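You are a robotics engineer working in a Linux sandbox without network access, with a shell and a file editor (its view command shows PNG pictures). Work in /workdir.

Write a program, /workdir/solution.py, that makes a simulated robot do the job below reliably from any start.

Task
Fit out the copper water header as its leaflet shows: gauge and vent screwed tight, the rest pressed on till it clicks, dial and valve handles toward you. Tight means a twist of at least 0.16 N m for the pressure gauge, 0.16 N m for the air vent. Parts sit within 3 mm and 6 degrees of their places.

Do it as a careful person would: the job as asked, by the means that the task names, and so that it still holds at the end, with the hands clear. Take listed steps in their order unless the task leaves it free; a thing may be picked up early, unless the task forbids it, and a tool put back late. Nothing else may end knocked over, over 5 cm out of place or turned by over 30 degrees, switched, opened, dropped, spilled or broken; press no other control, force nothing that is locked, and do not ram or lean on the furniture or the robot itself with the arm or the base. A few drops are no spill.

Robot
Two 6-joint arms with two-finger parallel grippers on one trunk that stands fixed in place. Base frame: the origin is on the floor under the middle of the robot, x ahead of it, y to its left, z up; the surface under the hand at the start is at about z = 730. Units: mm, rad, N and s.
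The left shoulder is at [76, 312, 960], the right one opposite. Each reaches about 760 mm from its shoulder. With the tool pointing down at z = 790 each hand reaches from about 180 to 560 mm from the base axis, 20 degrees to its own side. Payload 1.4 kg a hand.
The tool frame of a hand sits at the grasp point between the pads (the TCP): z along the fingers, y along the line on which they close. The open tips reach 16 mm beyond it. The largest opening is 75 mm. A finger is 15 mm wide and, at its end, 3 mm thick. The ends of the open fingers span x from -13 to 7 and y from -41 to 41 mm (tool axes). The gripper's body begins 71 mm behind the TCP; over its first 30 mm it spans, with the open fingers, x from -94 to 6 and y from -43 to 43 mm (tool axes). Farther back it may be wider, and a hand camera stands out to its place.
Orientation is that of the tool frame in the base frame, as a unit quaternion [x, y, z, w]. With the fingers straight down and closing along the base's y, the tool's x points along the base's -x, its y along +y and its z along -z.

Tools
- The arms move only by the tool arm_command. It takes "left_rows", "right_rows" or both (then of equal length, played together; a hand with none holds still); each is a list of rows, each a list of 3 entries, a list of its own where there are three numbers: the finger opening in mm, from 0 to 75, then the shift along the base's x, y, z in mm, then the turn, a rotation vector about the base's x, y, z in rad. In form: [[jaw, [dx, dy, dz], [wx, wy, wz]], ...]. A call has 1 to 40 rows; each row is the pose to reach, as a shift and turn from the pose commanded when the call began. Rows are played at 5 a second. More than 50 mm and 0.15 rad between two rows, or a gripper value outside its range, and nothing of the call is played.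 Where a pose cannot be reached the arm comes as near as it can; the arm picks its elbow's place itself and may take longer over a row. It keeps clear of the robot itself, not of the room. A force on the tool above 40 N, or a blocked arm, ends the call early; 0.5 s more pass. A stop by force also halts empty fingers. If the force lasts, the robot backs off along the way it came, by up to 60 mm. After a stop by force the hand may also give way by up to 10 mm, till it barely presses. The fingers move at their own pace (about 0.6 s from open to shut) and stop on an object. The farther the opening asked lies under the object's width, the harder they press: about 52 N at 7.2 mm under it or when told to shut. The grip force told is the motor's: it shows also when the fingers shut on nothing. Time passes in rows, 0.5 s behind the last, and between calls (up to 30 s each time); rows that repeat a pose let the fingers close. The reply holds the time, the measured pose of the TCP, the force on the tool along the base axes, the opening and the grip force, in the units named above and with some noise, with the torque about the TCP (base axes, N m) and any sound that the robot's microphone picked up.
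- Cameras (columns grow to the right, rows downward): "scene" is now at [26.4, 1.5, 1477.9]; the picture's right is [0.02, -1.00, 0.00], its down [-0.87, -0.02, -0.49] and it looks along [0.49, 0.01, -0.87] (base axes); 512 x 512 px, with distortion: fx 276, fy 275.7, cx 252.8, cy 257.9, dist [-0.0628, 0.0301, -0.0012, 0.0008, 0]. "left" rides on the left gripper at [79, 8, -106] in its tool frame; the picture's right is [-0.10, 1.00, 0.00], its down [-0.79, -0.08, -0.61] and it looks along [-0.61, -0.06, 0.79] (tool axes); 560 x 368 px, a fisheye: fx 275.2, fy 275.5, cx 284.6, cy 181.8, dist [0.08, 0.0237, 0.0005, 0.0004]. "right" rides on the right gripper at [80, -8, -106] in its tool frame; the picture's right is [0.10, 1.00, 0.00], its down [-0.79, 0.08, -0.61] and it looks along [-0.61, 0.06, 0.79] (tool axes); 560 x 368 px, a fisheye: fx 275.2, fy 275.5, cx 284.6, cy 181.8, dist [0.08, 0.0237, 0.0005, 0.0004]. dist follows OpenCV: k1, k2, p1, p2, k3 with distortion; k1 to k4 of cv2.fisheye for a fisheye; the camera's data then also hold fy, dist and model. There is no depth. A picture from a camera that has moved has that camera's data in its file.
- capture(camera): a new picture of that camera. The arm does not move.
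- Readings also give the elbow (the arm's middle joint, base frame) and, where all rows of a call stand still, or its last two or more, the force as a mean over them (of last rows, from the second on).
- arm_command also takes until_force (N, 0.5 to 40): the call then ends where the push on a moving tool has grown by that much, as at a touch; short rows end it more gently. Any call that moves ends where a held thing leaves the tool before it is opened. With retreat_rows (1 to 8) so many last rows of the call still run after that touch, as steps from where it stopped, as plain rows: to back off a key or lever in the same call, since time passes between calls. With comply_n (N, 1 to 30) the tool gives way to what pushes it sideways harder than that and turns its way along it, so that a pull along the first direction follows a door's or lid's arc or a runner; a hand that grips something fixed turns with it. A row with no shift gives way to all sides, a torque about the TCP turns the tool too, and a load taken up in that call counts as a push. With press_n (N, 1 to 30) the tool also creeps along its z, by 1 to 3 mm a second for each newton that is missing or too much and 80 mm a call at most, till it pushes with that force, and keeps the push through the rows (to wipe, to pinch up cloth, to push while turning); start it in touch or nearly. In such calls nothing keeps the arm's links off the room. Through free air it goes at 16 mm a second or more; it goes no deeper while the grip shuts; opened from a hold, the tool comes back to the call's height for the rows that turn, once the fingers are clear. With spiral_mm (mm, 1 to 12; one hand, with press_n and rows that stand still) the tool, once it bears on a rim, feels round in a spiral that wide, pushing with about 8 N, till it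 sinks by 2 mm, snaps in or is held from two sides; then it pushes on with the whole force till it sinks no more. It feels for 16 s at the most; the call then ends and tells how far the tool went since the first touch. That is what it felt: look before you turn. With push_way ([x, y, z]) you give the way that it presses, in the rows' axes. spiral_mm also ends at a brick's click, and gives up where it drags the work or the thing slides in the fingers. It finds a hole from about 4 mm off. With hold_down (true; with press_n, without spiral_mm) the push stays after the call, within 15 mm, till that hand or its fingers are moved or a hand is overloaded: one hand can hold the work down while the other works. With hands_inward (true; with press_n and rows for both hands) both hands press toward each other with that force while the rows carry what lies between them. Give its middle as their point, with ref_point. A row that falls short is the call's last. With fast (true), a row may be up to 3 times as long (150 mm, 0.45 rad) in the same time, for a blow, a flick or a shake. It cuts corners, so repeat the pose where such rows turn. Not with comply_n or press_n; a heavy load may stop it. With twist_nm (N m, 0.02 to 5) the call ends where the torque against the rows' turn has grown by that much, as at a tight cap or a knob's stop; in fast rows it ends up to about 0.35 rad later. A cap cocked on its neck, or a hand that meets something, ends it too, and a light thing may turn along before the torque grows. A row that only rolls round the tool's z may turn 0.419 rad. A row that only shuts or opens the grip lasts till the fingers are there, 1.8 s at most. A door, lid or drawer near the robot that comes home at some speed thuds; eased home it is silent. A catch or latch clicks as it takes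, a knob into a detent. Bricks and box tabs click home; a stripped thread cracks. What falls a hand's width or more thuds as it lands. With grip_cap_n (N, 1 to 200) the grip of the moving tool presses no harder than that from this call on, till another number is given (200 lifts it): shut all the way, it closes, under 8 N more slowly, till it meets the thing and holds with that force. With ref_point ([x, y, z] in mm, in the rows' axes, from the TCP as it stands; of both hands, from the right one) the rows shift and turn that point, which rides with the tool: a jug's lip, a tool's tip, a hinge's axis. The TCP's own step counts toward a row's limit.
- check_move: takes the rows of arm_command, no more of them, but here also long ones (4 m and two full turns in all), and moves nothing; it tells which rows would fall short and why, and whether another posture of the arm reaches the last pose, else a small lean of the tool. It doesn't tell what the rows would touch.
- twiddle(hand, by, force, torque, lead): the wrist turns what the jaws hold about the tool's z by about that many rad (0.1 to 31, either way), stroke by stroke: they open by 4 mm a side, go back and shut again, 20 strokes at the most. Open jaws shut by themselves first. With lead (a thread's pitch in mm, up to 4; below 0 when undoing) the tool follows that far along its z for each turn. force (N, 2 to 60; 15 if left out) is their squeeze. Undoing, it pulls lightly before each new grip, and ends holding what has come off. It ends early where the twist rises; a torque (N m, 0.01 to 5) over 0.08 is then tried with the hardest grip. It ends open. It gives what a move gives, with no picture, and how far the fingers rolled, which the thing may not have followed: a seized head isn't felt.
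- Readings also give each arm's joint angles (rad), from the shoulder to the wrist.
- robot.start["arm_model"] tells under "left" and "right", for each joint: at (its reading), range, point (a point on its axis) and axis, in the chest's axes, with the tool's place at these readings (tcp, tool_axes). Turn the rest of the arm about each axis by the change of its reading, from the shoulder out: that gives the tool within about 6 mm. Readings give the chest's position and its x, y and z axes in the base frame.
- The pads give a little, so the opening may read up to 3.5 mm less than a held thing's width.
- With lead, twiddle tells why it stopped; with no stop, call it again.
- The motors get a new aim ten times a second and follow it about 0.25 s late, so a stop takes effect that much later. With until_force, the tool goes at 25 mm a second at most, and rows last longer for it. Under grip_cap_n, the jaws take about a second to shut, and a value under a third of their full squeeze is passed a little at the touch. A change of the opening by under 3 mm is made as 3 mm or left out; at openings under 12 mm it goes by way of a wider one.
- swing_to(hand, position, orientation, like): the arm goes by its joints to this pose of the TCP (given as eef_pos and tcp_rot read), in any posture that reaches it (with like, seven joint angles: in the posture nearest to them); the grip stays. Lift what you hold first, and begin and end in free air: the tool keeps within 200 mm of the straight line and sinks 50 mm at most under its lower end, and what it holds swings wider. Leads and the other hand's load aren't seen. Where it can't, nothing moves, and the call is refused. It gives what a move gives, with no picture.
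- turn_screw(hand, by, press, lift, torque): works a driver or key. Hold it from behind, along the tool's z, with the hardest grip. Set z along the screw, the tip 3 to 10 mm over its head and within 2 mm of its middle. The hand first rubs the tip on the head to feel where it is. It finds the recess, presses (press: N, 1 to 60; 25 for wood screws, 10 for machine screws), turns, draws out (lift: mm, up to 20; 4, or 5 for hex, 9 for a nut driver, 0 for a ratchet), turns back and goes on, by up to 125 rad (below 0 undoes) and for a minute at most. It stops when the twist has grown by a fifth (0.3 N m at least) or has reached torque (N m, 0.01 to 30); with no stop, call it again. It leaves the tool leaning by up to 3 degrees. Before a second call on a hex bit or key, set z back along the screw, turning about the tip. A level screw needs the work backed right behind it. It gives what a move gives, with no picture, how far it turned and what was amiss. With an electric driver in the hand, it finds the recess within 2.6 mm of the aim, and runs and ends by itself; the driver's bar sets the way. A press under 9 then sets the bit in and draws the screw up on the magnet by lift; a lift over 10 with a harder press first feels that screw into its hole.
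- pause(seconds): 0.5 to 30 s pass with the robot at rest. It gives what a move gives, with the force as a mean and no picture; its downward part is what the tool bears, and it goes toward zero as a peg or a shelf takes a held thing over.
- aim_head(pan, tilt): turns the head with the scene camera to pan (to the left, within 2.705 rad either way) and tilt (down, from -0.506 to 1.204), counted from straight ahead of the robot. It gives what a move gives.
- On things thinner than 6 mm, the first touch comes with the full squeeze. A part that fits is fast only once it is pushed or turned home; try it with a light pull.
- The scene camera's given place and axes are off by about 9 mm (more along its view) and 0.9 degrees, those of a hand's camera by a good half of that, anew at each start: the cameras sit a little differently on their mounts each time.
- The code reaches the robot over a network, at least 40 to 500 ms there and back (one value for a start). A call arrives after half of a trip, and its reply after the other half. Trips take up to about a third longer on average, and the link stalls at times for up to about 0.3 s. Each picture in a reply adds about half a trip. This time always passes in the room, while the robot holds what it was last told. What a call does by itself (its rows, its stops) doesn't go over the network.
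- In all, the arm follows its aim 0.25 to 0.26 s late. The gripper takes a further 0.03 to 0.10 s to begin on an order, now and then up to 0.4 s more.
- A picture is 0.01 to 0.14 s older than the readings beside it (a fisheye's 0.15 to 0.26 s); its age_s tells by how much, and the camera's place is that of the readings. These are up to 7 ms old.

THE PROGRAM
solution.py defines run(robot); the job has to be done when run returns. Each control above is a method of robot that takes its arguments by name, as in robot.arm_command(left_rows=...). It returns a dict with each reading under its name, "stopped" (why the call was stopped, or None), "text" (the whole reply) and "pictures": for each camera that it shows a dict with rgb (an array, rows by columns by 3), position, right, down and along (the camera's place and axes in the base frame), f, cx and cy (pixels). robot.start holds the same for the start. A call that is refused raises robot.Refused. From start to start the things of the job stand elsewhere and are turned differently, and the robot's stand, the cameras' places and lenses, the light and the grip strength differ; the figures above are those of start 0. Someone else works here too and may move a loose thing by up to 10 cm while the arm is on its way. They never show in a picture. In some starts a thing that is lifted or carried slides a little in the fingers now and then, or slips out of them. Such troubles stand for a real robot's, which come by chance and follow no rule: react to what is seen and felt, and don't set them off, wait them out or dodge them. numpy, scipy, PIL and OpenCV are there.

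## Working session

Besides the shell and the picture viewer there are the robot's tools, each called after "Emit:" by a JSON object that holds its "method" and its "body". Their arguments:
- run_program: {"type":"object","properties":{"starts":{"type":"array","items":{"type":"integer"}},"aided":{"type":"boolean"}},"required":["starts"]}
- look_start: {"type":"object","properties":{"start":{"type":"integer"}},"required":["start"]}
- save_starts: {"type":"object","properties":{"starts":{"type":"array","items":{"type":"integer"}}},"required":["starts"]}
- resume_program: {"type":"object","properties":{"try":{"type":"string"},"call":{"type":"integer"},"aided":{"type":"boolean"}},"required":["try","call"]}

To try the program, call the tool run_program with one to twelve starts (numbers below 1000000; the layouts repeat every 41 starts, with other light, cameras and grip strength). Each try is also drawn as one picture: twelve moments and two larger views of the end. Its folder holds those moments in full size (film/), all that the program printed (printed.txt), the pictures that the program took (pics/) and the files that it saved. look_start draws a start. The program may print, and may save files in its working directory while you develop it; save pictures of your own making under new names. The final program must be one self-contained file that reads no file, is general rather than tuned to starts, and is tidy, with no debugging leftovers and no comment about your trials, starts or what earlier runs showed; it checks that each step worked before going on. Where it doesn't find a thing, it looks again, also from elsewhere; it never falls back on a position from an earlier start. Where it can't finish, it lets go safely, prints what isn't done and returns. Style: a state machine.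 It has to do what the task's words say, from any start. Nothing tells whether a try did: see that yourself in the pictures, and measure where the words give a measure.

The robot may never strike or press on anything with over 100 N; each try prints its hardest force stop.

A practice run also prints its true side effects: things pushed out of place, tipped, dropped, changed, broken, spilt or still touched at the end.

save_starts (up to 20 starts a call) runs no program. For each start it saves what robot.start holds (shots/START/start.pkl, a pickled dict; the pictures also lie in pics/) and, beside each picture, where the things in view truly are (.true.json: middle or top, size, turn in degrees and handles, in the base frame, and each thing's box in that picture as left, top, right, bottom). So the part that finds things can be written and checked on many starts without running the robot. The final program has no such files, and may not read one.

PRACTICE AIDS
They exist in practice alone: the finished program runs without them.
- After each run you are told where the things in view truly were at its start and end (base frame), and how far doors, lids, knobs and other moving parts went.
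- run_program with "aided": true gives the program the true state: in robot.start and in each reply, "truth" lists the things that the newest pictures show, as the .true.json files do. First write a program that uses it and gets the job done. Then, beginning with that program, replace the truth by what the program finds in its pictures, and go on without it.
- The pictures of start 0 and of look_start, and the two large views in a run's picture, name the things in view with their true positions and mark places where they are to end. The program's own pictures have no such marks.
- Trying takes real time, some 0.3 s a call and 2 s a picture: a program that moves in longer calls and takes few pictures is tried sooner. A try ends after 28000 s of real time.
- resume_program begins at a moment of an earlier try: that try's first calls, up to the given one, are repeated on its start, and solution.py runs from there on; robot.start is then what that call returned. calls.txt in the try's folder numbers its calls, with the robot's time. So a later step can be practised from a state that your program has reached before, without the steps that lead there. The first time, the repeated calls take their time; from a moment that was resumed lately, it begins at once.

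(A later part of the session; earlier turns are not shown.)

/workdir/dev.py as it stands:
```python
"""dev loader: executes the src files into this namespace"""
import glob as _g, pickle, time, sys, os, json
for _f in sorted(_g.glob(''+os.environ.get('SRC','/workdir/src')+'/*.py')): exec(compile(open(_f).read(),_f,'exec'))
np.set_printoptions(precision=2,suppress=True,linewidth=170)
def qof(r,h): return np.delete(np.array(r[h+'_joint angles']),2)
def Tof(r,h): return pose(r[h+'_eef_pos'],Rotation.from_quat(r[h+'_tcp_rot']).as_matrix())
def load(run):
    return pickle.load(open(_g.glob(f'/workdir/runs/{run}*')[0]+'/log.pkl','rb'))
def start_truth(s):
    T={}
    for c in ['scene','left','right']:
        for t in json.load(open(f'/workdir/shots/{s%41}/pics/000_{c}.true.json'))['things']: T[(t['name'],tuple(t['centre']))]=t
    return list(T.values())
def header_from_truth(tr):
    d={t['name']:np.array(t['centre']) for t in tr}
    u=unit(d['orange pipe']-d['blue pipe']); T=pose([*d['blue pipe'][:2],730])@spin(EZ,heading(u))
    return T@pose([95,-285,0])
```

```bash
cd /workdir && cat src/c_things.py src/e_classifier.py src/h_grasps.py
```

```text
# --------------------------------------------------------------------------
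# The kit.  A part's frame sits at its lower end, z along it, x toward its handle or dial.
# The header's frame sits on the bench under its middle, y toward the gauge's end.
# --------------------------------------------------------------------------

BENCH_Z = 730.0
STUB_TOP, SOCKET_TOP = 81.0, 65.0


def collet(material):
    return [Cone(0, 1, 12.9, 12.9, material, ends=((8.2, BORE), None)), Cone(1, 5.5, 13, 13, BLACK)]


def threaded_foot():
    return [Cone(0, 11, 5.6, 5.6, BRASS), hexagon(11, 23, 18, BRASS)]


def valve_shape(colour):
    return Shape(collet(colour) + [
        Cone(5.5, 22, 12.9, 12.9, colour), Cone(22, 42, 12.6, 12.6, BRASS),
        Cone(42, 64, 12.9, 12.9, colour, ends=(None, (8.2, BORE))),
        Cone(12, 18.5, 3, 3, BRASS, pose([0, 0, 32], frame_along(EX, EZ))),
        rounded_box((18, 23), (-5, 5), (16, 48), 1.3, colour)])


def pipe_shape(colour):
    return Shape([Cone(0, 90, 7.7, 7.7, colour, ends=((5.7, BORE), (5.7, BORE)))])


def cap_shape():
    return Shape(collet(BRASS) + [Cone(5.5, 26.8, 12.9, 12.9, BRASS), Cone(26.8, 30, 12.9, 10, BRASS)])


def vent_shape():
    return Shape(threaded_foot() + [Cone(23, 26, 13, 15.8, BRASS), Cone(26, 60, 15.8, 15.8, BRASS),
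                                    Cone(60, 63, 15.8, 13, BRASS), Cone(63, 72, 4.6, 4.6, RED)])


def gauge_shape():
    case = pose([0, 0, 51], frame_along(EX, EZ))
    return Shape(threaded_foot() + [
        Cone(23, 29, 5, 5, BRASS), Cone(-11, -9.5, 22.3, 23.8, BLACK, case), Cone(-9.5, 9.5, 23.8, 23.8, BLACK, case),
        Cone(9.5, 11, 23.8, 22.5, BLACK, case, (None, (21.9, DIAL)))])


def header_shape():
    solids = [Cone(-213, 213, 14.1, 14.1, COPPER, pose([0, 0, 33.1], frame_along(EY)))]
    for y in range(-125, 126, 50):
        at = pose([0, y, 0])
        solids += [Cone(38, 53, 10.4, 10.4, COPPER, at), Cone(53, 55, 10.4, 8.4, COPPER, at),
                   Cone(55, STUB_TOP - 1, 7.7, 7.7, COPPER, at), Cone(STUB_TOP - 1, STUB_TOP, 7.7, 6.7, COPPER, at)]
    for side in (1, -1):
        solids += [Cone(38, SOCKET_TOP, 11.9, 11.9, BRASS, pose([0, 190 * side, 0]), (None, (6.5, BORE))),
                   rounded_box((-20, 20), (158 * side - 7.2, 158 * side + 7.2), (12, 49.7), 1.5, BLACK)]
    return Shape(solids)


HEADER = header_shape()
TIMBER = Shape([box((-30, 30), (-225, 225), (0, 14), WOOD), box((-125, 84), (265, 305), (0, 28), WOOD),
                box((-125, 84), (-305, -265), (0, 28), WOOD)])
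LEAFLET = Shape([Block([[x + d, y, z] for x, z in ((0, 3), (143, 263)) for y in (-210, 210) for d in (0, 1)], PAPER)])
OTHER_KIT = Shape([box((-118, -92), (392, 418), (0, 15), OTHER), box((-48, -22), (392, 418), (0, 15), OTHER),
                   box((50, 100), (386, 409), (0, 31), OTHER), box((-165, 140), (460, 820), (0, 62), OTHER),
                   Block([[x, y, z] for x, z in ((195, 0), (338, 265), (390, 0)) for y in (370, 795)], OTHER)])
BENCH_LOW, BENCH_HIGH = np.array([-222.0, -350.0]), np.array([480.0, 868.0])
PLATE = Shape([box((-100, 156), (-436, 436), (790, 860), ROBOT)])
# --------------------------------------------------------------------------
# A small U-Net tells each pixel's material.  Its weights stand at the end of this file.
# --------------------------------------------------------------------------

# Each layer's window (2 halves the picture), its inputs and its outputs.
LAYERS = [(3, 3, 12), (2, 12, 24), (3, 24, 24), (2, 24, 32), (3, 32, 32), (2, 32, 32), (3, 32, 32), (2, 32, 32),
          (3, 32, 32), (3, 32, 32), (3, 32, 32), (3, 32, 24), (3, 24, 12), (3, 12, 16), (1, 16, MATERIALS)]


@lru_cache(None)
def network():
    data, layers = zlib.decompress(base64.b85decode("".join(WEIGHTS.split()))), []
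    for window, inputs, outputs in LAYERS:
        scale, bias = np.frombuffer(data, np.float32, 2 * outputs).reshape(2, outputs)
        steps = np.frombuffer(data, np.int8, window * window * inputs * outputs, 8 * outputs)
        layers.append((steps.reshape(window, window, inputs, outputs) * scale, bias))
        data = data[8 * outputs + len(steps):]
    return layers


def features(rgb):
    r, g, b = np.moveaxis(np.log(rgb.astype(np.float32) + 10), -1, 0)
    return np.stack([(r + g + b) / 2 - 7, 3 * (r - g) - 0.5, 2 * (g - b) - 0.5], -1)


def material_shares(rgb):
    """For each pixel, the share (0 to 255) that each material has in it."""
    layers = iter(network())

    def layer(x, floor=0.0):
        weights, bias = next(layers)
        n, (h, w) = len(weights), x.shape[:2]
        x, stride = np.pad(x, ((n // 3,), (n // 3,), (0,))), 2 if n == 2 else 1
        taps = (x[i:i + h:stride, j:j + w:stride] @ weights[i, j] for i in range(n) for j in range(n))
        return np.maximum(sum(taps) + bias, floor)

    def doubled(x):
        return x.repeat(2, 0).repeat(2, 1)

    h, w = rgb.shape[:2]
    levels = [layer(features(np.pad(rgb, ((8, 8 + -h % 16), (8, 8 + -w % 16), (0, 0)), "edge")))]
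    for _ in range(4):
        levels.append(layer(layer(levels[-1])))
    x = layer(levels.pop())
    for skipped in levels[::-1]:
        x = layer(doubled(x) + skipped)
    x = layer(x, -np.inf)[8:8 + h, 8:8 + w]
    x = np.exp(x - x.max(-1, keepdims=True))
    return (255 * x / x.sum(-1, keepdims=True) + 0.5).astype(np.uint8)
# --------------------------------------------------------------------------
# Grasps, and the hand-overs by way of the bench that bring a part to its place.
# --------------------------------------------------------------------------

PLAY = 13.0  # mm by which the fingers open wider than the part
# Where the usual way to close in on a part fails: with less play, or askew, so that the fingers swing the part round.
SHIFTS = [(7, 0)] + [(play, side * skew * DEG) for play, skew in ((17, 11), (24, 23), (38, 38)) for side in (1, -1)]


def circle(count):
    return np.arange(count) * 2 * np.pi / count


def lying(height, roll=0.0):
    """A part on its side, with its axis along x at this height."""
    return pose([0, 0, height]) @ spin(EY, np.pi / 2) @ spin(EZ, roll)


class Kind:
    """A kind of part: its shape, how it rests, and the tool's poses in its frame that hold it.

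    A hold is (frame, azimuths, width, pad): the pad's point (x, z) goes to the frame's origin, and the
    fingers close across the frame's z.  Plain holds serve for all; makeshifts only fetch a part.
    The entry is how far above its place the part first meets what takes it."""

    def __init__(self, name, shape, length, entry, rests, holds, makeshifts):
        self.name, self.shape, self.entry = name, shape, entry
        self.threaded, self.round = name in ("vent", "gauge"), name in ("vent", "cap", "pipe")
        self.twins = spin(EZ, circle(32 if self.round else 1))
        self.middle, self.reversal = np.array([0, 0, length / 2]), pose([0, 0, length]) @ spin(EX, np.pi)
        self.rests = np.array([pose(-apply(T, self.middle) * [1, 1, 0]) @ T for T in [np.eye(4)] + rests])
        points, found = shape.surface(1.5)[0].astype(np.float32), []
        for plain, group in ((True, holds), (False, makeshifts)):
            for frame, azimuths, width, (x, z) in group:
                for G in frame @ tool_axes(*grid(azimuths, circle(48 if plain else 96))) @ pose([-x, 0, -z]):
                    contact = self._contact(apply(inv(G).astype(np.float32), points), width)
                    if contact > (10 if plain else 6):
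                        found.append((G, width, plain, 4 / contact + (0 if plain else 1 + max(z - 9, 0) / 2)))
        self.grasps, self.widths, self.plain, self.flaws = map(np.array, zip(*found))

    @staticmethod
    def _contact(points, width):
        """The length along which the pads bear on the part, or 0 if anything else is in their way."""
        x, y, z = points[:, 0], np.abs(points[:, 1]), points[:, 2]
        inset = np.minimum(np.minimum(FINGER_TIP - z, FINGER_FRONT - x), x - np.interp(z, FINGER_Z, FINGER_BACK))
        bearing = points[(inset > 0) & (y > width / 2 - 1.5) & (z > -12)]
        if len(bearing) < 6 or z.min() < -54 or (y[inset > -2] > width / 2 + 0.5).any():
            return 0.0
        return np.hypot(np.ptp(bearing[:, 0]), np.ptp(bearing[:, 2]))

    def load(self, grasp):
        """Balls in the tool's frame that cover the part."""
        points = apply(inv(grasp), self.shape.surface(8)[0])
        return np.column_stack([points, np.full(len(points), 0.5)])

    def awkwardness(self, grasps):
        """What it costs to set the part on with these grasps: the hand is to be steep and to see its foot and handle."""
        lean = angle_between(grasps[:, :3, 2], -EZ)
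        sight = angle_between(apply(grasps, CAMERA) - self.middle, EZ)
        costs = lean ** 2 / 2 + 6 * (lean > 49 * DEG) + 2.5 * np.maximum(45 * DEG - sight, 0)
        costs += (self.name == "valve") * 0.3 * heading(apply(grasps, CAMERA)) ** 2
        return np.where((sight > 24 * DEG) & (lean < 80 * DEG), costs, np.inf)

    def turned(self, rest, count):
        """A rest in so many headings, or in one if they are all alike."""
        return spin(EZ, circle(1 if self.round and abs(rest[2, 2]) > 0.9 else count)) @ rest


@lru_cache(None)
def kind_of(name):
    def at(height, axis=EZ):
        return pose([0, 0, height], frame_along(axis, EZ if axis is EX else EX))

    def inverted(length):
        return pose([0, 0, length]) @ spin(EY, np.pi)

    def by_ends(length):
        return pose([0, 0, length / 2]) @ spin(EX, np.pi / 2)

    deep, tip, shallow, edge = (-2.0, -2.0), (1.7, 8.5), (1.7, 10.5), (1.7, 12.0)
    one = [0.0]
    if name == "valve":
        return Kind(name, valve_shape(RED), 64, 21, [lying(13, 67.5 * DEG), lying(13, -67.5 * DEG), inverted(64)],
                    [(at(5), circle(16), 26, tip), (at(58.5), circle(16), 26, tip), (at(55), circle(16), 26, deep)],
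                    [(at(z), circle(32), 26, pad) for z in (4, 60) for pad in (shallow, edge)]
                    + [(by_ends(64), one, 64, pad) for pad in (tip, (1.7, 14.0), (1.7, 18.0))])
    if name == "cap":
        return Kind(name, cap_shape(), 30, 21, [lying(13), inverted(30)], [(at(z), one, 26, tip) for z in (15, 19)],
                    [(at(z), one, 26, pad) for z in (15, 24) for pad in (tip, edge)]
                    + [(by_ends(30), one, 30, pad) for pad in (tip, edge)])
    if name == "pipe":
        return Kind(name, pipe_shape(RED), 90, 22, [lying(7.7)],
                    [(at(z), one, 15.5, pad) for z in (60, 76) for pad in (shallow, deep)],
                    [(at(z), one, 15.5, edge) for z in (15, 45, 75)])
    if name == "vent":
        return Kind(name, vent_shape(), 72, 10, [lying(16)], [(at(46), one, 31.8, pad) for pad in ((1.7, 6.0), deep)],
                    [(at(z), one, 31.8, pad) for z in (33, 54) for pad in (tip, shallow)]
                    + [(at(z), one, 20.5, pad) for z in (10, 14) for pad in (tip, shallow)])
    case, faces = pose([0, 0, 51], frame_along(EX, EZ)), [np.pi / 2, -np.pi / 2]
    return Kind(name, gauge_shape(), 75, 10, [lying(11), lying(11, np.pi)],
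                [(at(51), [0, np.pi], 47.8, pad) for pad in (shallow, (0.0, 5.0))] + [(at(57), faces, 22, (0.0, 2.0))],
                [(case, circle(32), 47.8, pad) for pad in (shallow, (1.7, 15.0), (1.7, 19.0))]
                + [(at(51), faces, 22, (1.7, z)) for z in (10, 25)]
                + [(at(z), circle(16), 20.5, pad) for z in (11, 16) for pad in (tip, shallow)])


def jaw_for(width, play=PLAY):
    """The opening with which the fingers pass over a part."""
    return min(width + play, OPEN)


def skewed(tools, skew, part_pose):
    """Tool poses turned about their fingertips, such that a lying part will swing or a standing one tip."""
    axes = unit(np.cross(tools[..., :3, 1], EZ)) if abs(part_pose[2, 2]) > 0.9 else EZ
    tips = pose(apply(tools, [1.7, 0, 8.5]))
    return tips @ pose(R=turn(skew * axes)) @ inv(tips) @ tools


def tool_costs(arm, room, T, jaw, lift=30, slack=0.0):
    """What it costs to stand at the tool poses T and to rise from them by lift; inf where it can't be done."""
    costs = np.full(len(T), np.inf)
    lowest = apply(T, [[85, 0, -116], [-78, 0, -80]])[..., 2].min(-1)
    k = np.flatnonzero((T[:, 2, 2] < 0.2 + slack / 20) & (np.abs(T[:, 2, 1]) < 0.6) & (lowest > BENCH_Z + 23 - slack))
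    (q, ok), (high, ok_high) = arm.solve(T[k]), arm.solve(raised(T[k], lift))
    ok = np.minimum(ok, ok_high) + slack / 100
    good = (ok > 0.025) & (np.abs(q - high).max(-1) < 1)
    k, q, high, ok = k[good], q[good], high[good], ok[good]
    for some in np.array_split(np.arange(len(k)), len(k) // 1500 + 1) if len(k) else ():
        gap = room.clearance(arm, q[some], jaw) + slack
        near = (gap > 0.5) & (T[k[some], 0, 3] < 400)
        gap[near] = np.minimum(gap[near], 10 * (body_gap(arm.side, high[some[near]], jaw) + slack))
        costs[k[some]] = np.where(gap > 0.5, 4 / (np.abs(gap) + 0.5) + 0.05 / ok[some], np.inf)
    return costs + 4 * np.abs(T[:, 2, 1])


def hold_costs(arm, room, kind, poses, grasps, jaws, lift=30, slack=0.0, skew=0.0):
    """For the part at each pose and each grasp: the cost, and the tool's pose (a round part offers many)."""
    T = (poses[:, None] @ kind.twins)[:, :, None] @ grasps
    T, costs = skewed(T, skew, poses[0]) if skew else T, np.full(T.shape[:3], np.inf)
    for jaw in set(jaws):
        k = jaws == jaw
        costs[:, :, k] = tool_costs(arm, room, T[:, :, k].reshape(-1, 4, 4), jaw, lift, slack).reshape(-1, T.shape[1], k.sum())
    best = costs.argmin(1)
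    return costs.min(1), np.take_along_axis(T, best[:, None, :, None, None], 1)[:, 0]


def kind_costs(arm, room, kind, poses, chosen, lift=30, play=PLAY, skew=0.0):
    """hold_costs for some of the kind's own grasps, with their flaws."""
    jaws = np.array([jaw_for(width, play) for width in kind.widths[chosen]])
    costs, tools = hold_costs(arm, room, kind, poses, kind.grasps[chosen], jaws, lift, 0, skew)
    return costs + kind.flaws[chosen] + 2 * (play != PLAY) + 8 * abs(skew), tools


class Route:
    """The carries that bring a part to its place, by way of rests on the bench where need be.

    With no place to go to yet (an errand), the part has to be put down on a steady rest."""

    def __init__(self, arms, room, kind, place, spots, errand=False):
        self.arms, self.room, self.kind, self.place, self.spots, self.errand = arms, room, kind, place, spots, errand
        rests = np.vstack([kind.turned(rest, 16) for rest in kind.rests if rest[2, 2] > -0.9])
        self.rests = (pose(spots)[:, None] @ rests).reshape(-1, 4, 4)
        upright = self.rests[:, 2, 2] > 0.9
        self.tolls = 1.5 + 1.0 * (kind.round & ~upright)
        self.shaky = upright & (kind.name not in ("valve", "cap"))
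        self.table = {side: np.full((len(self.rests), len(kind.grasps)), np.nan, np.float32) for side in arms}
        awkward = np.where(kind.plain, kind.awkwardness(kind.grasps), np.inf)
        usable, self.finals, self.levels = np.isfinite(awkward), {}, []
        for side, arm in arms.items():
            self.finals[side] = awkward.copy()
            self.finals[side][usable] += kind_costs(arm, room, kind, place[None], usable, kind.entry + 24)[0][0]

    def _costs(self, side, rows, columns):
        """The table of each rest's cost for each grasp, worked out as far as it is asked for."""
        rows, columns, table = np.flatnonzero(rows), np.flatnonzero(columns), self.table[side]
        unknown = np.isnan(table[np.ix_(rows, columns)])
        rows, columns = rows[unknown.any(1)], columns[unknown.any(0)]
        count = min(len(rows), len(rows) * len(columns) * len(self.kind.twins) // 40000 + 1)
        for some in np.array_split(rows, count) if len(rows) else ():
            table[np.ix_(some, columns)] = kind_costs(self.arms[side], self.room, self.kind, self.rests[some], columns)[0]
        return np.nan_to_num(table, nan=np.inf, posinf=np.inf)

    def _remaining(self, depth):
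        """For each rest, the cost of going on from it with at most so many more put-downs."""
        while len(self.levels) <= depth:
            ahead = dict(self.finals)
            for side in self.arms if self.levels else ():
                onward = self._costs(side, np.isfinite(self.levels[-1]), self.kind.plain) + self.levels[-1][:, None]
                ahead[side] = np.minimum(ahead[side], onward.min(0))
            self.levels.append(self.tolls + np.min(
                [(self._costs(s, self.tolls > 0, np.isfinite(ahead[s])) + ahead[s]).min(1) for s in self.arms], 0))
        return np.where(self.errand & self.shaky, np.inf, self.levels[depth])

    def first(self, picks):
        """Given each arm's cost of each grasp: the best route's cost, and the arm and grasp that begin it."""
        totals = {side: picks[side] + (np.inf if self.errand else self.finals[side]) for side in self.arms}
        for depth in range(3 if len(self.rests) else 0):
            if min(t.min() for t in totals.values()) < (5, 9, np.inf)[depth]:
                break
            left = self._remaining(depth)
            for side in self.arms:
                onward = self._costs(side, np.isfinite(left), np.isfinite(picks[side])) + left[:, None]
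                totals[side] = np.minimum(totals[side], picks[side] + onward.min(0))
        side = min(totals, key=lambda s: totals[s].min())
        return totals[side].min(), side, totals[side].argmin()

    def goal(self, side, grasp, jaw, may_set_on):
        """Where the part, as it is held now, goes next: its pose there, and whether that is its place."""
        def costs_at(poses, lift=30):
            costs, tools = hold_costs(self.arms[side], self.room, self.kind, poses, grasp[None], np.array([jaw]), lift, 2)
            return costs[:, 0], tools[:, 0] @ inv(grasp)

        options = []
        if may_set_on and not self.errand:
            costs, poses = costs_at(self.place[None], self.kind.entry + 24)
            options.append((costs[0] + self.kind.awkwardness(grasp[None])[0], poses[0], True))
        if len(self.rests) and (self.levels or not options or not np.isfinite(options[0][0])):
            costs, poses = costs_at(self.rests)
            costs = costs + np.minimum(self._remaining(max(len(self.levels) - 1, 0)), 30 + 9 * self.shaky)
            options.append((costs.min(), poses[costs.argmin()], False))
            # If it fits no rest, it is laid down as flat as the hand can bring it.
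            T = tool_axes(*grid(circle(12), np.arange(-30, 91, 15) * DEG)) @ inv(grasp)
            T = pose(-apply(T, self.kind.middle) * [1, 1, 0]) @ T
            T = pose(np.outer(-apply(T, self.kind.shape.surface(4)[0])[..., 2].min(1), EZ)) @ T
            T = (pose(self.spots)[:, None] @ T).reshape(-1, 4, 4)
            costs = tool_costs(self.arms[side], self.room, T @ grasp, jaw) + 40 + (apply(T, self.kind.middle)[:, 2] - BENCH_Z)
            options.append((costs.min(), T[costs.argmin()], False))
        cost, goal, final = min(options, key=lambda option: option[0], default=(np.inf, None, False))
        return (goal, final) if np.isfinite(cost) else (None, False)


def turning_tool(centre, azimuth, lean):
    """The tool with which a threaded part is turned, its pads at centre."""
    return pose(centre) @ tool_axes(azimuth, lean) @ pose([0, 0, -2])


def stroke_range(arm, room, centre, jaw):
    """The cost, the tool's lean and its first and last azimuth for the best clockwise strokes round an upright axis."""
    azimuths, best = heading(centre - shoulder(arm.side)) + np.arange(120, -121, -4) * DEG, (np.inf, 0, 0, 0)
    for lean in np.arange(0, 57, 7) * DEG:
        q, ok = arm.solve(turning_tool(centre, azimuths, lean))
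        ok = np.minimum(ok, arm.solve(turning_tool(centre + 8 * EZ, azimuths, lean))[1])
        good = np.concatenate([[0], (ok > 0.06) & (room.clearance(arm, q, jaw) > 4), [0]])
        for first, end in np.flatnonzero(np.diff(good)).reshape(-1, 2):
            span = azimuths[first] - azimuths[end - 1]
            if span > 91 * DEG:
                wanted = (184 if span > 183 * DEG else 92) * DEG
                middle = (azimuths[first] + azimuths[end - 1]) / 2
                best = min(best, (np.pi / wanted + 3 * lean - 0.3 * span, lean, middle + wanted / 2, middle - wanted / 2))
    return best


def pushing_tools(point):
    """Tool poses in which the lowest corner of the shut fingertips is at a point."""
    T = tool_axes(*grid(circle(36), np.arange(12, 56, 6) * DEG))
    return pose(point) @ T @ pose([1.5 - FINGER_FRONT, 0, -FINGER_TIP])
```

```bash
cd /workdir && cat lab2.py && cat train.py && ls runs | tail -15 && ls shots | wc -l && ls data | sed 's/_[0-9]*\..*//' | sort | uniq -c | head -80; df -h . | tail -1
```

```text
"""lab2.py RUN... : label the hand pictures of aided runs -> data/RUN_n.npy"""
from mklab import *
def key(t): return (t['name'],tuple(t['centre']),t['tilt'],t['yaw'])
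def midof(t): return np.array([5,0,32.] if 'valve' in t['name'] else [0,0,t['size'][2]/2])
def cands(t):
    c=np.array(t['centre']);Fix=spin(EZ,-np.pi/2)
    if t['tilt']==0: return (pose(c)@spin(EZ,t['yaw']*DEG)@Fix@pose(-midof(t)))[None]
    ro=np.arange(0,360,3.)*DEG;R=spin(EY,t['tilt']*DEG)@spin(EZ,ro);R=spin(EZ,t['yaw']*DEG-heading(R[:,:3,0]))@R
    if t['tilt']>75 and t['tilt']<105:
        a,r=grid(circle(60),circle(24 if t['name'].split()[-1] in('valve','gauge') else 1));R=np.vstack([R,spin(EZ,a)@spin(EY,t['tilt']*DEG)@spin(EZ,r)])
    return pose(c)@R@Fix@pose(-midof(t))
class NV(View):
    def __init__(s,p,T,riders):
        s.lens=Lens(p);s.pose=T;s.riders=riders;S=material_shares(p['rgb']).astype(np.int16);hs=(hsv_shares(p['rgb'])*255).astype(np.int16)
        S[...,BLACK]+=S[...,ROBOT];S[...,ROBOT]=0;S[...,WHITE]=np.maximum(S[...,WHITE],hs[...,WHITE]*.6);s.shares=np.clip(S,0,255).astype(np.uint8);s.expect([])
def good(v,scene,th):
    _,_,px,n,lb=v.contour(scene,[th]);o,w=v.edges(px,n,lb,2);k=w>.3
    return ((np.abs(o[k])<.8).sum()+1)/(k.sum()+2),k.sum(),len(px)
def main(run,show_=False):
    rd=rundir(run);name=os.path.basename(rd);st=int(rd.split('start')[1]);L=reclog(run);H=header_from_truth(start_truth(st));K=[k for k in looks(L) if k['view'] is not None and k['side']!='scene']
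    known={};fits={};prev=None;t0=time.time();n=0;ims=[];bad=0
    for t in start_truth(st):
        if is_part(t): known[t['name'],sum(k[0]==t['name'] for k in known)]=t
    for k in K:
        tr=[t for t in k['e']['reply'].get('truth') or [] if is_part(t)];used=set()
        for t in sorted(tr,key=lambda t:min([np.linalg.norm(np.array(t['centre'])-u['centre']) for kk,u in known.items() if kk[0]==t['name']]+[1e9])):
            ks=[kk for kk in known if kk[0]==t['name'] and kk not in used]
            kk=min(ks,key=lambda kk:np.linalg.norm(np.array(t['centre'])-known[kk]['centre'])) if ks else (t['name'],1);known[kk]=t;used.add(kk)
        S=k['after'];D=H@inv(S['header']);C=D@k['view'];h=S['hands'][k['side']];hr=h['rest']
        sig=(C,hr['width'],h['part'])
        if prev and prev[2]==sig[2] and abs(prev[1]-sig[1])<4 and np.linalg.norm(prev[0][:3,3]-C[:3,3])<9 and np.linalg.norm(rotvec_of(inv(prev[0])@C))<4*DEG: continue
        prev=sig
        if only and not only[0]<=k['n']<=only[1]: continue
        p=pic_of(k['e']);v=RawView(p,C,spread_of(1.5,.5*DEG),h['fingers'][0][:3,3]);v.riders=[Thing(finger_shape(round(hr['width'],1)),h['fingers'][0])]
        m=np.zeros(p['rgb'].shape[:2],np.uint8);m[275:,100:460]=1;v.mask=m;nv=None
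        hdr=Thing(HEADER,H,FIRM);things=[];info=[]
        for kk,t in known.items():
            if not v.lens.inside(v.pixels(np.array(t['centre'],float)),-90) or np.linalg.norm(t['centre']-v.eye)>900: continue
            shape=shape_of(t['name']);f=fits.get(key(t));dist=np.linalg.norm(t['centre']-v.eye)
            if f and (f[1]>.7 and f[2]<1.6*dist or kk not in used): T=f[0];new=False
            else:
                T=cands(t);new=True
                own=[D@d['pose'] for d in S['parts'] if d['pose'] is not None and t['name'] in d['name']]
                own=[P for P in own if np.linalg.norm(apply(P,midof(t))-t['centre'])<3 and abs(angle_between(P[:3,2],EZ)/DEG-t['tilt'])<3]
                if len(T)>1:
                    nv=nv or NV(p,C,v.riders);T=np.vstack([T,*[P[None] for P in own+([f[0]] if f else [])]]);s=nv.match(shape,T,3.5,1);s[len(s)-len(own)-bool(f):]*=1.03 if len(own)+bool(f) else 1;T=T[s.argmax()]
                else: T=T[0]
            th=Thing(shape,T,spread_of(.8,(1 if t['tilt']==0 else 3)*DEG) if new else spread_of(.3,.5*DEG));things.append(th);info.append((kk,t,new,dist))
        scene=[hdr,Thing(TIMBER,H)]+things
        near=[th for th,i in zip(things,info) if i[0] in used and (i[2] or i[3]<260)]
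        refine([v],scene,[v]+near,(4,3,2,2))
        g=good(v,scene,hdr);gs=[good(v,scene,th) for th in things]
        tot=sum(a[0]*a[1] for a in gs+[g])/(sum(a[1] for a in gs+[g])+1)
        if g[1]>60 and g[0]<.55 or tot<.55: bad+=1;print(' skip',k['n'],'%.2f %.2f'%(g[0],tot));continue
        for th,(kk,t,new,dist),a in zip(things,info,gs):
            if new and a[1]>25 and a[0]>fits.get(key(t),(0,0,0))[1]-.1: fits[key(t)]=(th.pose,a[0],dist)
        lab=labels(p['rgb'],v,scene,H,D@S['leaflet'],[(s,S['hands'][s]['rest']['q']) for s in SIGN],k['side'],things)
        for th,(kk,t,new,dist),a in zip(things,info,gs):
            if a[1]>15 and a[0]<.55 or kk not in used and dist<400:
                q=np.vstack([v.pixels(apply(th.pose,th.shape.surface(6)[0]))]).astype(np.int32);mm=np.zeros(m.shape,np.uint8);cv2.fillConvexPoly(mm,cv2.convexHull(np.clip(q,-500,1500)),1)
                lab[(cv2.dilate(mm,np.ones((15,15)))>0)&((lab[...,0]!=ROBOT)|(a[0]<.55))]=(ANY,ANY,255)
        d=np.dstack([p['rgb'],lab]);n+=1
        if show_: ims.append(show(d)[::-1,::-1])
        else: np.save(f'data/{name}_{k["n"]}.npy',d)
    print(name,n,'of',len(K),'bad',bad,'%.0fs'%(time.time()-t0),flush=True)
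    if show_: montage(ims[:8],2,'l',False)
only=None
if sys.argv[1]=='show': only=int(sys.argv[3]),int(sys.argv[4]);main(sys.argv[2],True)
else:
    for r in sys.argv[1:]: main(r)
"""train.py MINUTES LR PROCS [init.pkl] out.pkl : hogwild training of the U-Net"""
from mklab import *
from scipy.linalg.blas import sgemm
import multiprocessing as mp
LAYERS=[(3,3,12),(2,12,24),(3,24,24),(2,24,32),(3,32,32),(2,32,32),(3,32,32),(2,32,32),(3,32,32),(3,32,32),(3,32,32),(3,32,24),(3,24,12),(3,12,16),(1,16,11)];SK={10:6,11:4,12:2,13:0};LAST=14
f32=np.float32;C=128;SET=np.zeros((20,11),f32)
for i,s in enumerate(SETS): SET[i,s]=1
sizes=[(n*n*a*b,b) for n,a,b in LAYERS];NP=sum(a+b for a,b in sizes)
def split(v):
    out=[];o=0
    for n,a,b in LAYERS: out.append((v[o:o+n*n*a*b].reshape(n*n,a,b),v[o+n*n*a*b:o+n*n*a*b+b]));o+=n*n*a*b+b
    return out
def conv(x,W,b):
    h,w,c=x.shape;n=len(W)
    if n==1: return (x.reshape(-1,c)@W[0]+b).reshape(h,w,-1),x
    if n==4: x=x.reshape(h//2,2,w//2,2,c).transpose(0,2,1,3,4).reshape(-1,4*c);return (x@W.reshape(4*c,-1)+b).reshape(h//2,w//2,-1),x
    p=np.zeros((h+3,w+2,c),f32);p[1:h+1,1:w+1]=x;p=p.reshape(-1,c);M=h*(w+2);y=np.empty((M,len(b)),f32);y[:]=b
    for k in range(9): o=k//3*(w+2)+k%3;sgemm(1,W[k].T,p[o:o+M].T,1,y.T,overwrite_c=1)
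    return y.reshape(h,w+2,-1)[:,:w],p
def back(d,W,p,gW,gb,need=True):
    h,w,c=d.shape;n=len(W)
    if n!=9:
        d=d.reshape(-1,c);gb+=np.ones(len(d),f32)@d;gW+=(p.reshape(len(d),-1).T@d).reshape(gW.shape);e=d@W.reshape(-1,c).T
        return e.reshape(h,w,-1) if n==1 else e.reshape(h,w,2,2,-1).transpose(0,2,1,3,4).reshape(2*h,2*w,-1)
    D=np.zeros((h,w+2,c),f32);D[:,:w]=d;D=D.reshape(-1,c);M=len(D);gb+=np.ones(M,f32)@D;e=np.zeros_like(p) if need else None
    for k in range(9):
        o=k//3*(w+2)+k%3;gW[k]+=p[o:o+M].T@D
        if need: sgemm(1,W[k].T,D.T,1,e[o:o+M].T,trans_a=1,overwrite_c=1)
    if need: return e.reshape(h+3,w+2,-1)[1:h+1,1:w+1]
def up(x): return x.repeat(2,0).repeat(2,1)
def dn(d): d=d[::2]+d[1::2];return d[:,::2]+d[:,1::2]
def step(P,G,x,lab,wt):
    A=[];K=[]
    for i,(W,b) in enumerate(P):
        if i in SK: x=up(x)+A[SK[i]]
        y,p=conv(x,W,b);x=np.maximum(y,0) if i<LAST else y;A.append(x);K.append(p)
    z=np.ascontiguousarray(x.reshape(-1,11).T);e=np.exp(z-z.max(0));e+=1e-20;p=e/e.sum(0);l=lab.reshape(-1,3);f=l[:,2]/f32(255);wt=wt.ravel()
    a=p*SET.T[:,l[:,0]];sa=a.sum(0)+1e-20;d=p-a*(f/sa);loss=-f*np.log(sa);k=np.flatnonzero(f<1)
    a=p[:,k]*SET.T[:,l[k,1]];sa=a.sum(0)+1e-20;d[:,k]-=a*((1-f[k])/sa);loss[k]-=(1-f[k])*np.log(sa)-(1-f[k])*np.log(1-f[k])-f[k]*np.log(f[k])
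    d=np.ascontiguousarray((d*wt).T).reshape(x.shape);S={}
    for i in range(LAST,-1,-1):
        if i in S: d=d+S[i]
        if i<LAST: d=d*(A[i]>0)
        d=back(d,P[i][0],K[i],*G[i],i>0)
        if i in SK: S[SK[i]]=d;d=dn(d)
    return loss@wt
def index(files):
    cache='data/index.pkl';I=pickle.load(open(cache,'rb')) if os.path.exists(cache) else {};rng=np.random.default_rng(0)
    for f in files:
        if f not in I:
            m=np.load(f)[...,3];I[f]={}
            for c in range(13):
                q=np.argwhere(m==c)
                if len(q)>8: I[f][c]=(len(q),q[rng.integers(len(q),size=24)].astype(np.int16))
    pickle.dump(I,open(cache,'wb'));return I
CW=np.array([.07,.06,.05,.08,.12,.15,.14,.06,.05,.17,.04,.01,.005]);CW/=CW.sum()
def work(rank,buf,minutes,lr,files,I,out):
    rng=np.random.default_rng(rank+int(time.time()));v=np.frombuffer(buf,f32);P=split(v);g=np.zeros(NP,f32);G=split(g);m=0*g;s=0*g;t0=time.time();n=0;L=[];last=t0;ema=v.copy()
    pool={c:[f for f in files if c in I[f]] for c in range(13)};cum={c:np.cumsum([I[f][c][0]**.25 for f in pool[c]]) for c in pool}
    border=np.zeros((C,C),f32);border[6:-6,6:-6]=1/C**2/5;ker=np.ones((5,5),np.uint8)
    while (u:=(time.time()-t0)/60/minutes)<1:
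        g[:]=0;l=0
        for _ in range(5):
            c=rng.choice(13,p=CW)
            if not pool[c]: c=BRASS
            f=pool[c][np.searchsorted(cum[c],rng.random()*cum[c][-1])];D=np.load(f,mmap_mode='r');q=I[f][c][1][rng.integers(24)]+rng.integers(-44,45,2)-C//2
            q=np.clip(q,-8,np.array(D.shape[:2])-C+8);lo=np.maximum(-q,0);hi=np.maximum(q+C-D.shape[:2],0);d=np.array(D[q[0]+lo[0]:q[0]+C,q[1]+lo[1]:q[1]+C])
            if lo.any() or hi.any(): d=np.pad(d,((lo[0],hi[0]),(lo[1],hi[1]),(0,0)),'edge')
            d=np.rot90(d,rng.integers(4));d=d[::-1] if rng.random()<.5 else d;x=d[...,:3].astype(f32)/255;lab=np.ascontiguousarray(d[...,3:])
            if rng.random()<.85:
                if rng.random()<.3: x=cv2.GaussianBlur(x,(0,0),rng.uniform(.4,.9))
                grey=x@np.full((3,3),1/3,f32);x=np.maximum(grey+(x-grey)*f32(np.exp(rng.normal()*.08)),0)
                x=(x*2)**f32(np.exp(rng.normal()*.1))*np.exp(rng.normal()*.18+rng.normal()*.04*np.array([1,0,-1.3])+rng.normal(size=3)*.02).astype(f32)/2
                if rng.random()<.4: x=x+rng.standard_normal(x.shape,f32)*f32(rng.uniform(.003,.022))
            kit=np.where((lab[...,0]>=ROBOT)&(lab[...,0]<13),lab[...,0],0).astype(np.uint8);edge=cv2.dilate(kit,ker)!=cv2.erode(kit,ker)
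            l+=step(P,G,features(np.clip(x,0,1)*255),lab,border*(1+2*edge+(kit>ROBOT)).astype(f32))
        n+=1;L.append(l);nrm=np.linalg.norm(g);avg=nrm if n==1 else .98*avg+.02*min(nrm,2*avg);g*=min(1,2*avg/nrm)
        m+=.1*(g-m);s+=.005*(g*g-s);a=lr*min(n/150,1)*min(1,(1-u)/.7+.01);v-=f32(a)*(m/(np.sqrt(s/(1-.995**n))+1e-8)+.01*v)
        if rank==0 and time.time()-last>120: print(n,'%.2f %.4f'%(u,np.mean(L)),flush=True);L=[];last=time.time();pickle.dump(v.copy(),open(out,'wb'))
def export(v,path='src/z_weights.py'):
    b=b''
    for W,bias in split(v): sc=(np.abs(W).max((0,1))/55+1e-9).astype(f32);b+=sc.tobytes()+bias.astype(f32).tobytes()+np.rint(W/sc).astype(np.int8).tobytes()
    t=base64.b85encode(zlib.compress(b,9)).decode()
    open(path,'w').write('# The weights of material_shares: for each layer its scales, its biases and its 8-bit steps.\nWEIGHTS = """\n'+'\n'.join(t[i:i+118] for i in range(0,len(t),118))+'\n"""\n')
if __name__=='__main__':
    minutes,lr,procs=float(sys.argv[1]),float(sys.argv[2]),int(sys.argv[3]);out=sys.argv[-1]
    files=[f for f in sorted(glob.glob('data/*.npy')) if not os.environ.get('HOLD') or os.environ['HOLD'] not in f];I=index(files);buf=mp.RawArray('f',NP);v=np.frombuffer(buf,f32);rng=np.random.default_rng(0)
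    if len(sys.argv)>5:
        w=pickle.load(open(sys.argv[4],'rb'))
        if len(w)<NP:
            a=sum(x+y for x,y in sizes[:7]);b=sum(x+y for x,y in sizes[:10]);v[:a]=w[:a];v[b:]=w[a:]
            for i,(W,bb) in enumerate(split(v)):
                if 7<=i<10: W[:]=rng.normal(size=W.shape)*np.sqrt(2/W.shape[0]/W.shape[1])*(.1 if i==9 else 1);bb[:]=.02
        else: v[:]=w
    else:
        for i,(W,b) in enumerate(split(v)): W[:]=rng.normal(size=W.shape)*np.sqrt((2 if i<8 else 1)/W.shape[0]/W.shape[1]);b[:]=.02
    print(NP,len(files),flush=True);ps=[mp.Process(target=work,args=(r,buf,minutes,lr,files,I,out)) for r in range(procs)]
    for p in ps: p.start()
    for p in ps: p.join()
    pickle.dump(v.copy(),open(out,'wb'))
042_start45
043_start45
044_start45
045_start125
045_start126
045_start129
045_start137
045_start138
045_start143
045_start146
045_start148
045_start149
045_start154
045_start155
045_start161
45
     63 007_start0
     63 007_start1
     37 011_start3
     36 014_start10
     37 014_start14
     34 014_start18
     31 014_start23
     37 014_start26
     36 014_start31
     36 014_start32
     23 014_start38
     37 014_start4
     37 014_start8
    165 034_start30
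    271 035_start0
    177 035_start1
    180 035_start10
    181 035_start21
     81 035_start23
    182 035_start26
    222 035_start29
    218 035_start3
    178 038_start0
    213 039_start45
    164 039_start51
    161 039_start59
    174 039_start62
    222 039_start64
    160 039_start70
    192 039_start81
    169 039_start83
      1 index.pkl
/dev/vda        252G  9.1G   73G  12% /
```

```bash
cd /workdir && cat py; echo; (nohup ./py lab2.py 045_start143 045_start154 045_start125 045_start126 045_start129 045_start137 045_start138 045_start146 045_start148 045_start149 045_start155 045_start161 > lab2d.txt 2>&1 &) ; cat t/so.py; cat t/at.py; cat t/pp.py; cat t/calls.py
```

```text
#!/bin/bash
export OMP_NUM_THREADS=1 OPENBLAS_NUM_THREADS=1 PYTHONPATH=/workdir:$PYTHONPATH
exec python "$@"

"""so.py RUN... : attempts of SET_ON: estimated offset of the foot at the last look, and how deep it went"""
from lib import *
for run in sys.argv[1:]:
    st=int(rundir(run).split('start')[1]);L=reclog(run);H=header_from_truth(start_truth(st));P=kit();state='';cur=None;rows=[];line={}
    for e in L:
        if 'mark' in e:
            state=e['mark'];cur=e['job']['part']
        if not cur or state!='SET_ON': continue
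        p=P[cur[1]]
        if p.kind.threaded: continue
        if 'view' in e and e.get('caller')=='bring':
            S=e['world'];T=inv(S['header'])@S['parts'][cur[1]]['pose'];off=T[:3,3]-p.place[:3,3];z0=S['hands'][e['side']]['rest']['reading'][2,3];new=True;k=0
        if e.get('call')=='arm_command' and 'off' in dir():
            a=e['args'];sd='left' if 'left_rows' in a else 'right';rw=a[sd+'_rows'];r=e['reply']
            if len(rw)==2 and -4<rw[-1][1][2]<-3.3:
                k+=1
                if k==2: line.setdefault(p.name,[]).append(None)
                if k>=2: line[p.name][-1]='(%.1f,%.1f)h%.0f/F%.0f'%(off[0],off[1],off[2]+r[sd+'_eef_pos'][2]-z0+.35*r[sd+'_force'][2],r[sd+'_force'][2])
    for k,v in line.items():
        if 'pipe' in k or len(v)>1: print(run[9:],k,' '.join(v))
"""at.py cols half spec... : spec = RUN:name:from:to[:max] ; raw and painted crops round a thing's true place"""
from lib import *
cols,half=int(sys.argv[1]),int(sys.argv[2]);ims=[]
for spec in sys.argv[3:]:
    run,name,a,b,*mx=spec.split(':');L=reclog(run);st=int(rundir(run).split('start')[1]);H=header_from_truth(start_truth(st));got=[]
    for k in looks(L):
        if not int(a)<=k['n']<=int(b) or k['view'] is None: continue
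        ts=[t for t in k['e']['reply'].get('truth') or [] if name in t['name']]
        if not ts: continue
        p=pic_of(k['e']);v=Cam(p,k['view']);c=apply(k['after']['header']@inv(H),ts[0]['centre']);px=v.pixels(c)
        if not v.lens.inside(px,5): continue
        got.append((np.linalg.norm(c-v.eye),k['n'],p['rgb'],px))
    if mx: got=sorted(sorted(got,key=lambda g:g[0])[:int(mx[0])],key=lambda g:g[1])
    for d,n,rgb,px in got:
        for im in (rgb,paint(material_shares(rgb))):
            im=cv2.getRectSubPix(im,(2*half,2*half),(float(px[0]),float(px[1])));im=np.ascontiguousarray(cv2.resize(im,(190,190),interpolation=cv2.INTER_CUBIC)[::-1,::-1]);cv2.putText(im,'%d:%d %d'%(st,n,d),(2,12),0,.45,(0,255,255),1);ims.append(im)
montage(ims,cols,'a',False)
"""pp.py RUN cols scale n... : raw and painted pictures side by side"""
from lib import *
L=reclog(sys.argv[1]);cols,sc=int(sys.argv[2]),float(sys.argv[3]);ns=list(map(int,sys.argv[4:]));ims=[]
for e in L:
    if e.get('call')=='capture' and e['n'] in ns:
        rgb=pic_of(e)['rgb']
        for im in (rgb,paint(material_shares(rgb))):
            im=np.ascontiguousarray(cv2.resize(im,None,fx=sc,fy=sc,interpolation=cv2.INTER_AREA)[::-1,::-1]);cv2.putText(im,str(e['n']),(5,20),0,.7,(0,255,255),2);ims.append(im)
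montage(ims,cols,'a',False)
"""calls.py RUN from to : calls with forces, looks with errors"""
from ev import *
side=None
for e in L:
    if 'mark' in e:
        state=e['mark'];cur=e['job']['part']
        if lo<=e['n']<=hi: print('--',state)
    if e.get('call')=='capture': truth=e['reply'].get('truth') or []
    if not lo<=e.get('n',-1)<=hi: continue
    if e.get('call')=='arm_command':
        a=e['args'];s='left' if 'left_rows' in a else 'right';r=e['reply'];rows=a[s+'_rows']
        print(e['n'],'n%d j%d'%(len(rows),rows[-1][0]),np.array(rows[-1][1]).round(1),'%.0f°'%(np.linalg.norm(rows[-1][2])/DEG),'at',r[s+'_eef_pos'],'F',r[s+'_force'],'Mz',r[s+'_moment'][2],'w',r[s+'_grip_width'],r.get('heard') or '',r['stopped'] or '')
    if 'view' in e:
        S=e['world'];D=H@inv(S['header']);h=S['hands'][e['side']];s='%d   LOOK %s %.2f'%(e['n'],e.get('caller'),e['sure'])
        if cur:
            d=S['parts'][cur[1]];s+=(' held %.2f '%h['rest']['sure'] if h['part'] is not None else ' ')+(err(d,cur[1],truth,D) if d['pose'] is not None else 'LOST')
            s+=' true '+str([(apply(inv(H),t['centre']).round(0).tolist()) for t in truth if t['name'] in d['name']])
        print(s)
```

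```bash
cd /workdir && cat lib.py | head -120; cat t/ev.py; cat t/tl.py
```

```text
"""dev helpers"""
from dev import *
from PIL import Image
MOUNT0={h:pose([79.5,8*s,-106],Rotation.from_matrix(np.array([[-0.096*s,-0.787,-0.609],[0.9953,-0.076*s,-0.059*s],[0,-0.612,0.791]])).as_matrix()) for h,s in SIGN.items()}
MS=pickle.load(open('/workdir/fing.pkl','rb'))[1]
LF=pickle.load(open('/workdir/leaf.pkl','rb'))
def leaf(st,H): x0,a=LF[st%41];return H@pose([x0-6,0,0])@spin(EZ,a*DEG)@pose([97,0,0])
def hsv_shares(rgb):
    f=cv2.GaussianBlur(rgb,(0,0),0.7).astype(np.float32)/255
    hsv=cv2.cvtColor(f,cv2.COLOR_RGB2HSV);h,s,v=hsv[...,0],hsv[...,1],hsv[...,2]
    wood=(h>20)&(h<55)&(s>.15)&(s<.65)&(v>.35)
    m=np.median(f[wood],0) if wood.sum()>3000 else np.array([.7,.6,.42])
    g=np.array([.70,.60,.42])/m; f=np.clip(f*(g/g.mean()*g.mean()**.5).astype(np.float32),0,1)
    hsv=cv2.cvtColor(f,cv2.COLOR_RGB2HSV);h,s,v=hsv[...,0],hsv[...,1],hsv[...,2]
    S=np.zeros(rgb.shape[:2]+(MATERIALS,),np.float32)
    cu=(h>12)&(h<32)&(s>.52)&(v>.15); S[...,COPPER]=S[...,ORANGE]=cu
    S[...,BRASS]=(h>=35)&(h<55)&(s>.74)&(v>.25)
    S[...,RED]=((h<=12)|(h>340))&(s>.5)&(v>.15); S[...,BLUE]=(h>195)&(h<245)&(s>.45)&(v>.2)
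    dark=(v<.3)&(s<.45)|(v<.12); S[...,BLACK]=dark*.7; S[...,BORE]=(v<.3)*.7;S[...,ROBOT]=dark*.3
    S[...,WHITE]=S[...,PAPER]=S[...,DIAL]=(s<.2)&(v>.45)
    S[...,WOOD]=wood
    return cv2.GaussianBlur(S,(0,0),0.6)
class Cam(View):
    def __init__(s,p,T,spread=None,pivot=(0,0,0)): s.lens=Lens(p);s.pose=T;s.spread=spread;s.pivot=pivot;s.riders=[]
class RawView(Cam):
    def __init__(s,p,*a): super().__init__(p,*a); s.rgb=p['rgb'].astype(np.float32); s.mask=None; s.last=np.zeros(0),np.zeros(0)
    def edges(self,pixels,normals,labels,reach):
        if not len(pixels): return np.zeros(0),np.zeros(0)
        st=np.arange(-reach-2,reach+2.01,.25); line=pixels[:,None]+normals[:,None]*st[:,None]; tang=normals[:,::-1]*[1,-1]
        c=sum(cv2.remap(self.rgb,*(line+tang[:,None]*k).astype(np.float32).transpose(2,0,1).copy(),cv2.INTER_CUBIC,borderMode=cv2.BORDER_REPLICATE) for k in(-.7,0,.7))/3
        n=len(st); d=c[:,n//2+6:n//2+11].mean(1)-c[:,n//2-10:n//2-5].mean(1)
        pr=(c*unit(d)[:,None]).sum(-1); g=(pr[:,6:]-pr[:,:-6])[:,5:-5]; s2=st[8:-8]
        b=np.clip(np.argmax(g*np.exp(-.5*(s2/(1.5*reach))**2),1),1,len(s2)-2); r=np.arange(len(b))
        a0,a1,a2=g[r,b-1],g[r,b],g[r,b+1]; den=a0-2*a1+a2
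        off=s2[b]+.25*np.clip(.5*(a0-a2)/np.where(den<-1e-6,den,-1e9),-1,1)
        thick=(labels[:,1]==labels[:,2])&(labels[:,3]==labels[:,4])
        w=np.clip((a1-8)/25,0,1)*(b>1)*(b<len(s2)-2)*thick
        if self.mask is not None: q=pixels.astype(int); w=w*(self.mask[q[:,1],q[:,0]]==0)
        self.last=off,w
        return off,w
COL=dict(red=RED,blue=BLUE,white=WHITE,orange=ORANGE)
@lru_cache(None)
def shape_of(n):
    w=n.split()
    return valve_shape(COL[w[0]]) if w[1]=='valve' else pipe_shape(COL[w[0]]) if w[1]=='pipe' else dict(cap=cap_shape,vent=vent_shape,gauge=gauge_shape)[w[1]]()
def is_part(t): return t['name'].split()[-1] in('valve','pipe','cap','vent','gauge')
def part_poses(t):
    """the poses that fit a truth entry (yaw = heading of its local x)"""
    k=t['name'].split()[-1]; c=np.array(t['centre']); sz=np.array(t['size'])
    mid=[0,-5,32] if k=='valve' else [0,0,sz[2]/2]
    Fix=spin(EZ,-np.pi/2)   # my x (handle, dial) = its -y
    out=[]
    if t['tilt']==0: Rs=[spin(EZ,t['yaw']*DEG)]
    else:
        Rs=[]; zr=t['foot_top_z'][1]-t['foot_top_z'][0]
        ro=np.arange(0,360,1.)*DEG; R=spin(EY,t['tilt']*DEG)@spin(EZ,ro)
        ext=np.abs(R[:,2,:3])@sz; e=np.abs(ext-zr)
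        for i in range(360):
            if e[i]<1.6 and e[i]<=e[i-1] and e[i]<e[(i+1)%360]: Rs.append(spin(EZ,t['yaw']*DEG-heading(R[i,:3,0]))@R[i])
    return [pose(c)@R@pose(-np.array(mid))@Fix for R in Rs]
def montage(ims,cols,name='a',rot=True):
    ims=[i[::-1,::-1] if rot and i.shape[0]!=i.shape[1] else i for i in ims]
    w=max(i.shape[1] for i in ims);h=max(i.shape[0] for i in ims);M=np.zeros((h*((len(ims)+cols-1)//cols),w*cols,3),np.uint8)
    for k,i in enumerate(ims): M[k//cols*h:k//cols*h+i.shape[0],k%cols*w:k%cols*w+i.shape[1]]=i
    Image.fromarray(M).save(f'/workdir/v/{name}.png')
def overlay(rgb,view,scene,s=2,things=None,col=(0,255,0)):
    im=cv2.resize(rgb,None,fx=s,fy=s,interpolation=cv2.INTER_CUBIC)
    px=view.contour(scene,things or scene)[2]
    q=np.rint((px+.5)*s-.5).astype(int); im[q[:,1],q[:,0]]=col; im[q[:,1],q[:,0]+1]=col
    return im
PAL=np.array([[90,90,90],[190,160,110],[200,220,200],[120,0,160],[200,90,30],[230,200,0],[10,10,10],[255,0,0],[0,60,255],[255,255,255],[0,130,0]],np.float32)
def paint(S): return np.clip(S[...,:11].astype(np.float32)@PAL/255,0,255).astype(np.uint8)
exec(open('/workdir/rec.py').read())
class Fake:
    Refused=RuntimeError
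    def __init__(s,start): s.start=start
    def capture(s,camera): return {'pictures':{camera:s.p}}
    def aim_head(s,**k): pass
def rundir(run): return sorted(glob.glob(f'/workdir/runs/{run}*'))[0] if not os.path.isdir(f'/workdir/runs/{run}') else f'/workdir/runs/{run}'
import glob
def reclog(run): return read_log(rundir(run)+'/rec.pkl')
def pic_of(e):
    p=dict(next(iter(e['reply']['pictures'].values())));p['rgb']=cv2.imdecode(p['rgb'],1);return p
def looks(L):
    """list of dict(n,p,side,before,after,view)"""
    out=[]
    for e in L:
        if e.get('call')=='capture': out.append(dict(n=e['n'],e=e,side=e['args']['camera'],before=e['before'],after=None,view=None))
        elif 'view' in e and out: out[-1].update(after=e['world'],view=e['view'])
    return out
def world_of(L,S):
    W=Workplace(Fake(L[0]['start']));restore(W,S);return W
def cam_of(W,k,p=None):
    p=p or pic_of(k['e'])
    if k['side']=='scene': return Cam(p,stated_pose(p))
    h=W.hands[k['side']];v=Cam(p,k['view']);v.riders=[Thing(finger_shape(round(h.width,1)),h.fingers.pose)]
    return v
"""errors against the truth, look by look: ev.py RUN [from to]"""
from lib import *
run=rundir(sys.argv[1]);st=int(run.split('start')[1]);L=reclog(sys.argv[1]);lo,hi=(int(sys.argv[2]),int(sys.argv[3])) if len(sys.argv)>2 else (0,99999)
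H=header_from_truth(start_truth(st));P=kit();state='';cur=None;truth=None
def err(d,i,truth,D):
    p=P[i];T=D@d['pose'];c=[]
    for t in truth:
        if is_part(t) and t['name'] in p.name:
            mid=[5,0,32] if p.kind.name=='valve' else [0,0,t['size'][2]/2]
            e=apply(T,mid)-np.array(t['centre']);tl=angle_between(T[:3,2],EZ)/DEG
            c.append((np.linalg.norm(e),'%s tilt %.1f/%.1f'%(e,tl,t['tilt'])+('' if p.kind.round else ' yaw %.1f'%(wrap(heading(T[:3,1])-t['yaw']*DEG)/DEG))+' foot %.0f'%(t['foot_top_z'][0]-730)))
    return min(c)[1] if c else '-'
if __name__=='__main__':
  for e in L:
    if 'mark' in e: state=e['mark'];cur=e['job']['part']
    if e.get('call')=='capture': truth=e['reply'].get('truth') or []
    if 'view' in e and lo<=e['n']<=hi:
        S=e['world'];D=H@inv(S['header']);h=S['hands'][e['side']];s='%d %s %s %s sure %.2f'%(e['n'],state,e.get('caller'),e['side'][0],e['sure'])
        if cur and state not in('SURVEY',):
            d=S['parts'][cur[1]];s+=' '+d['name']+(' held %.2f '%h['rest']['sure'] if h['part'] is not None else ' ')+(err(d,cur[1],truth,D) if d['pose'] is not None else 'LOST')
        print(s)
"""timeline of a run: tl.py RUN [from to]"""
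from lib import *
L=reclog(sys.argv[1]);lo,hi=(int(sys.argv[2]),int(sys.argv[3])) if len(sys.argv)>2 else (0,99999);out=[]
names=[p.name for p in kit()]
for e in L:
    if 'mark' in e and lo<=e['n']<=hi:
        j=e['job'];p=j['part'];nm=names[p[1]] if p else ''
        if e['mark']=='PICK': out.append('\n'+nm+' '+j['plan'][0][0].upper()+('' if j['plain'] else 'm')+('e' if j['route'][2] else '')+':')
        if e['mark']=='SCREW': out.append('\n'+nm+':')
        out.append('%s[%d]'%(e['mark'],e['n']))
print(' '.join(out))
```

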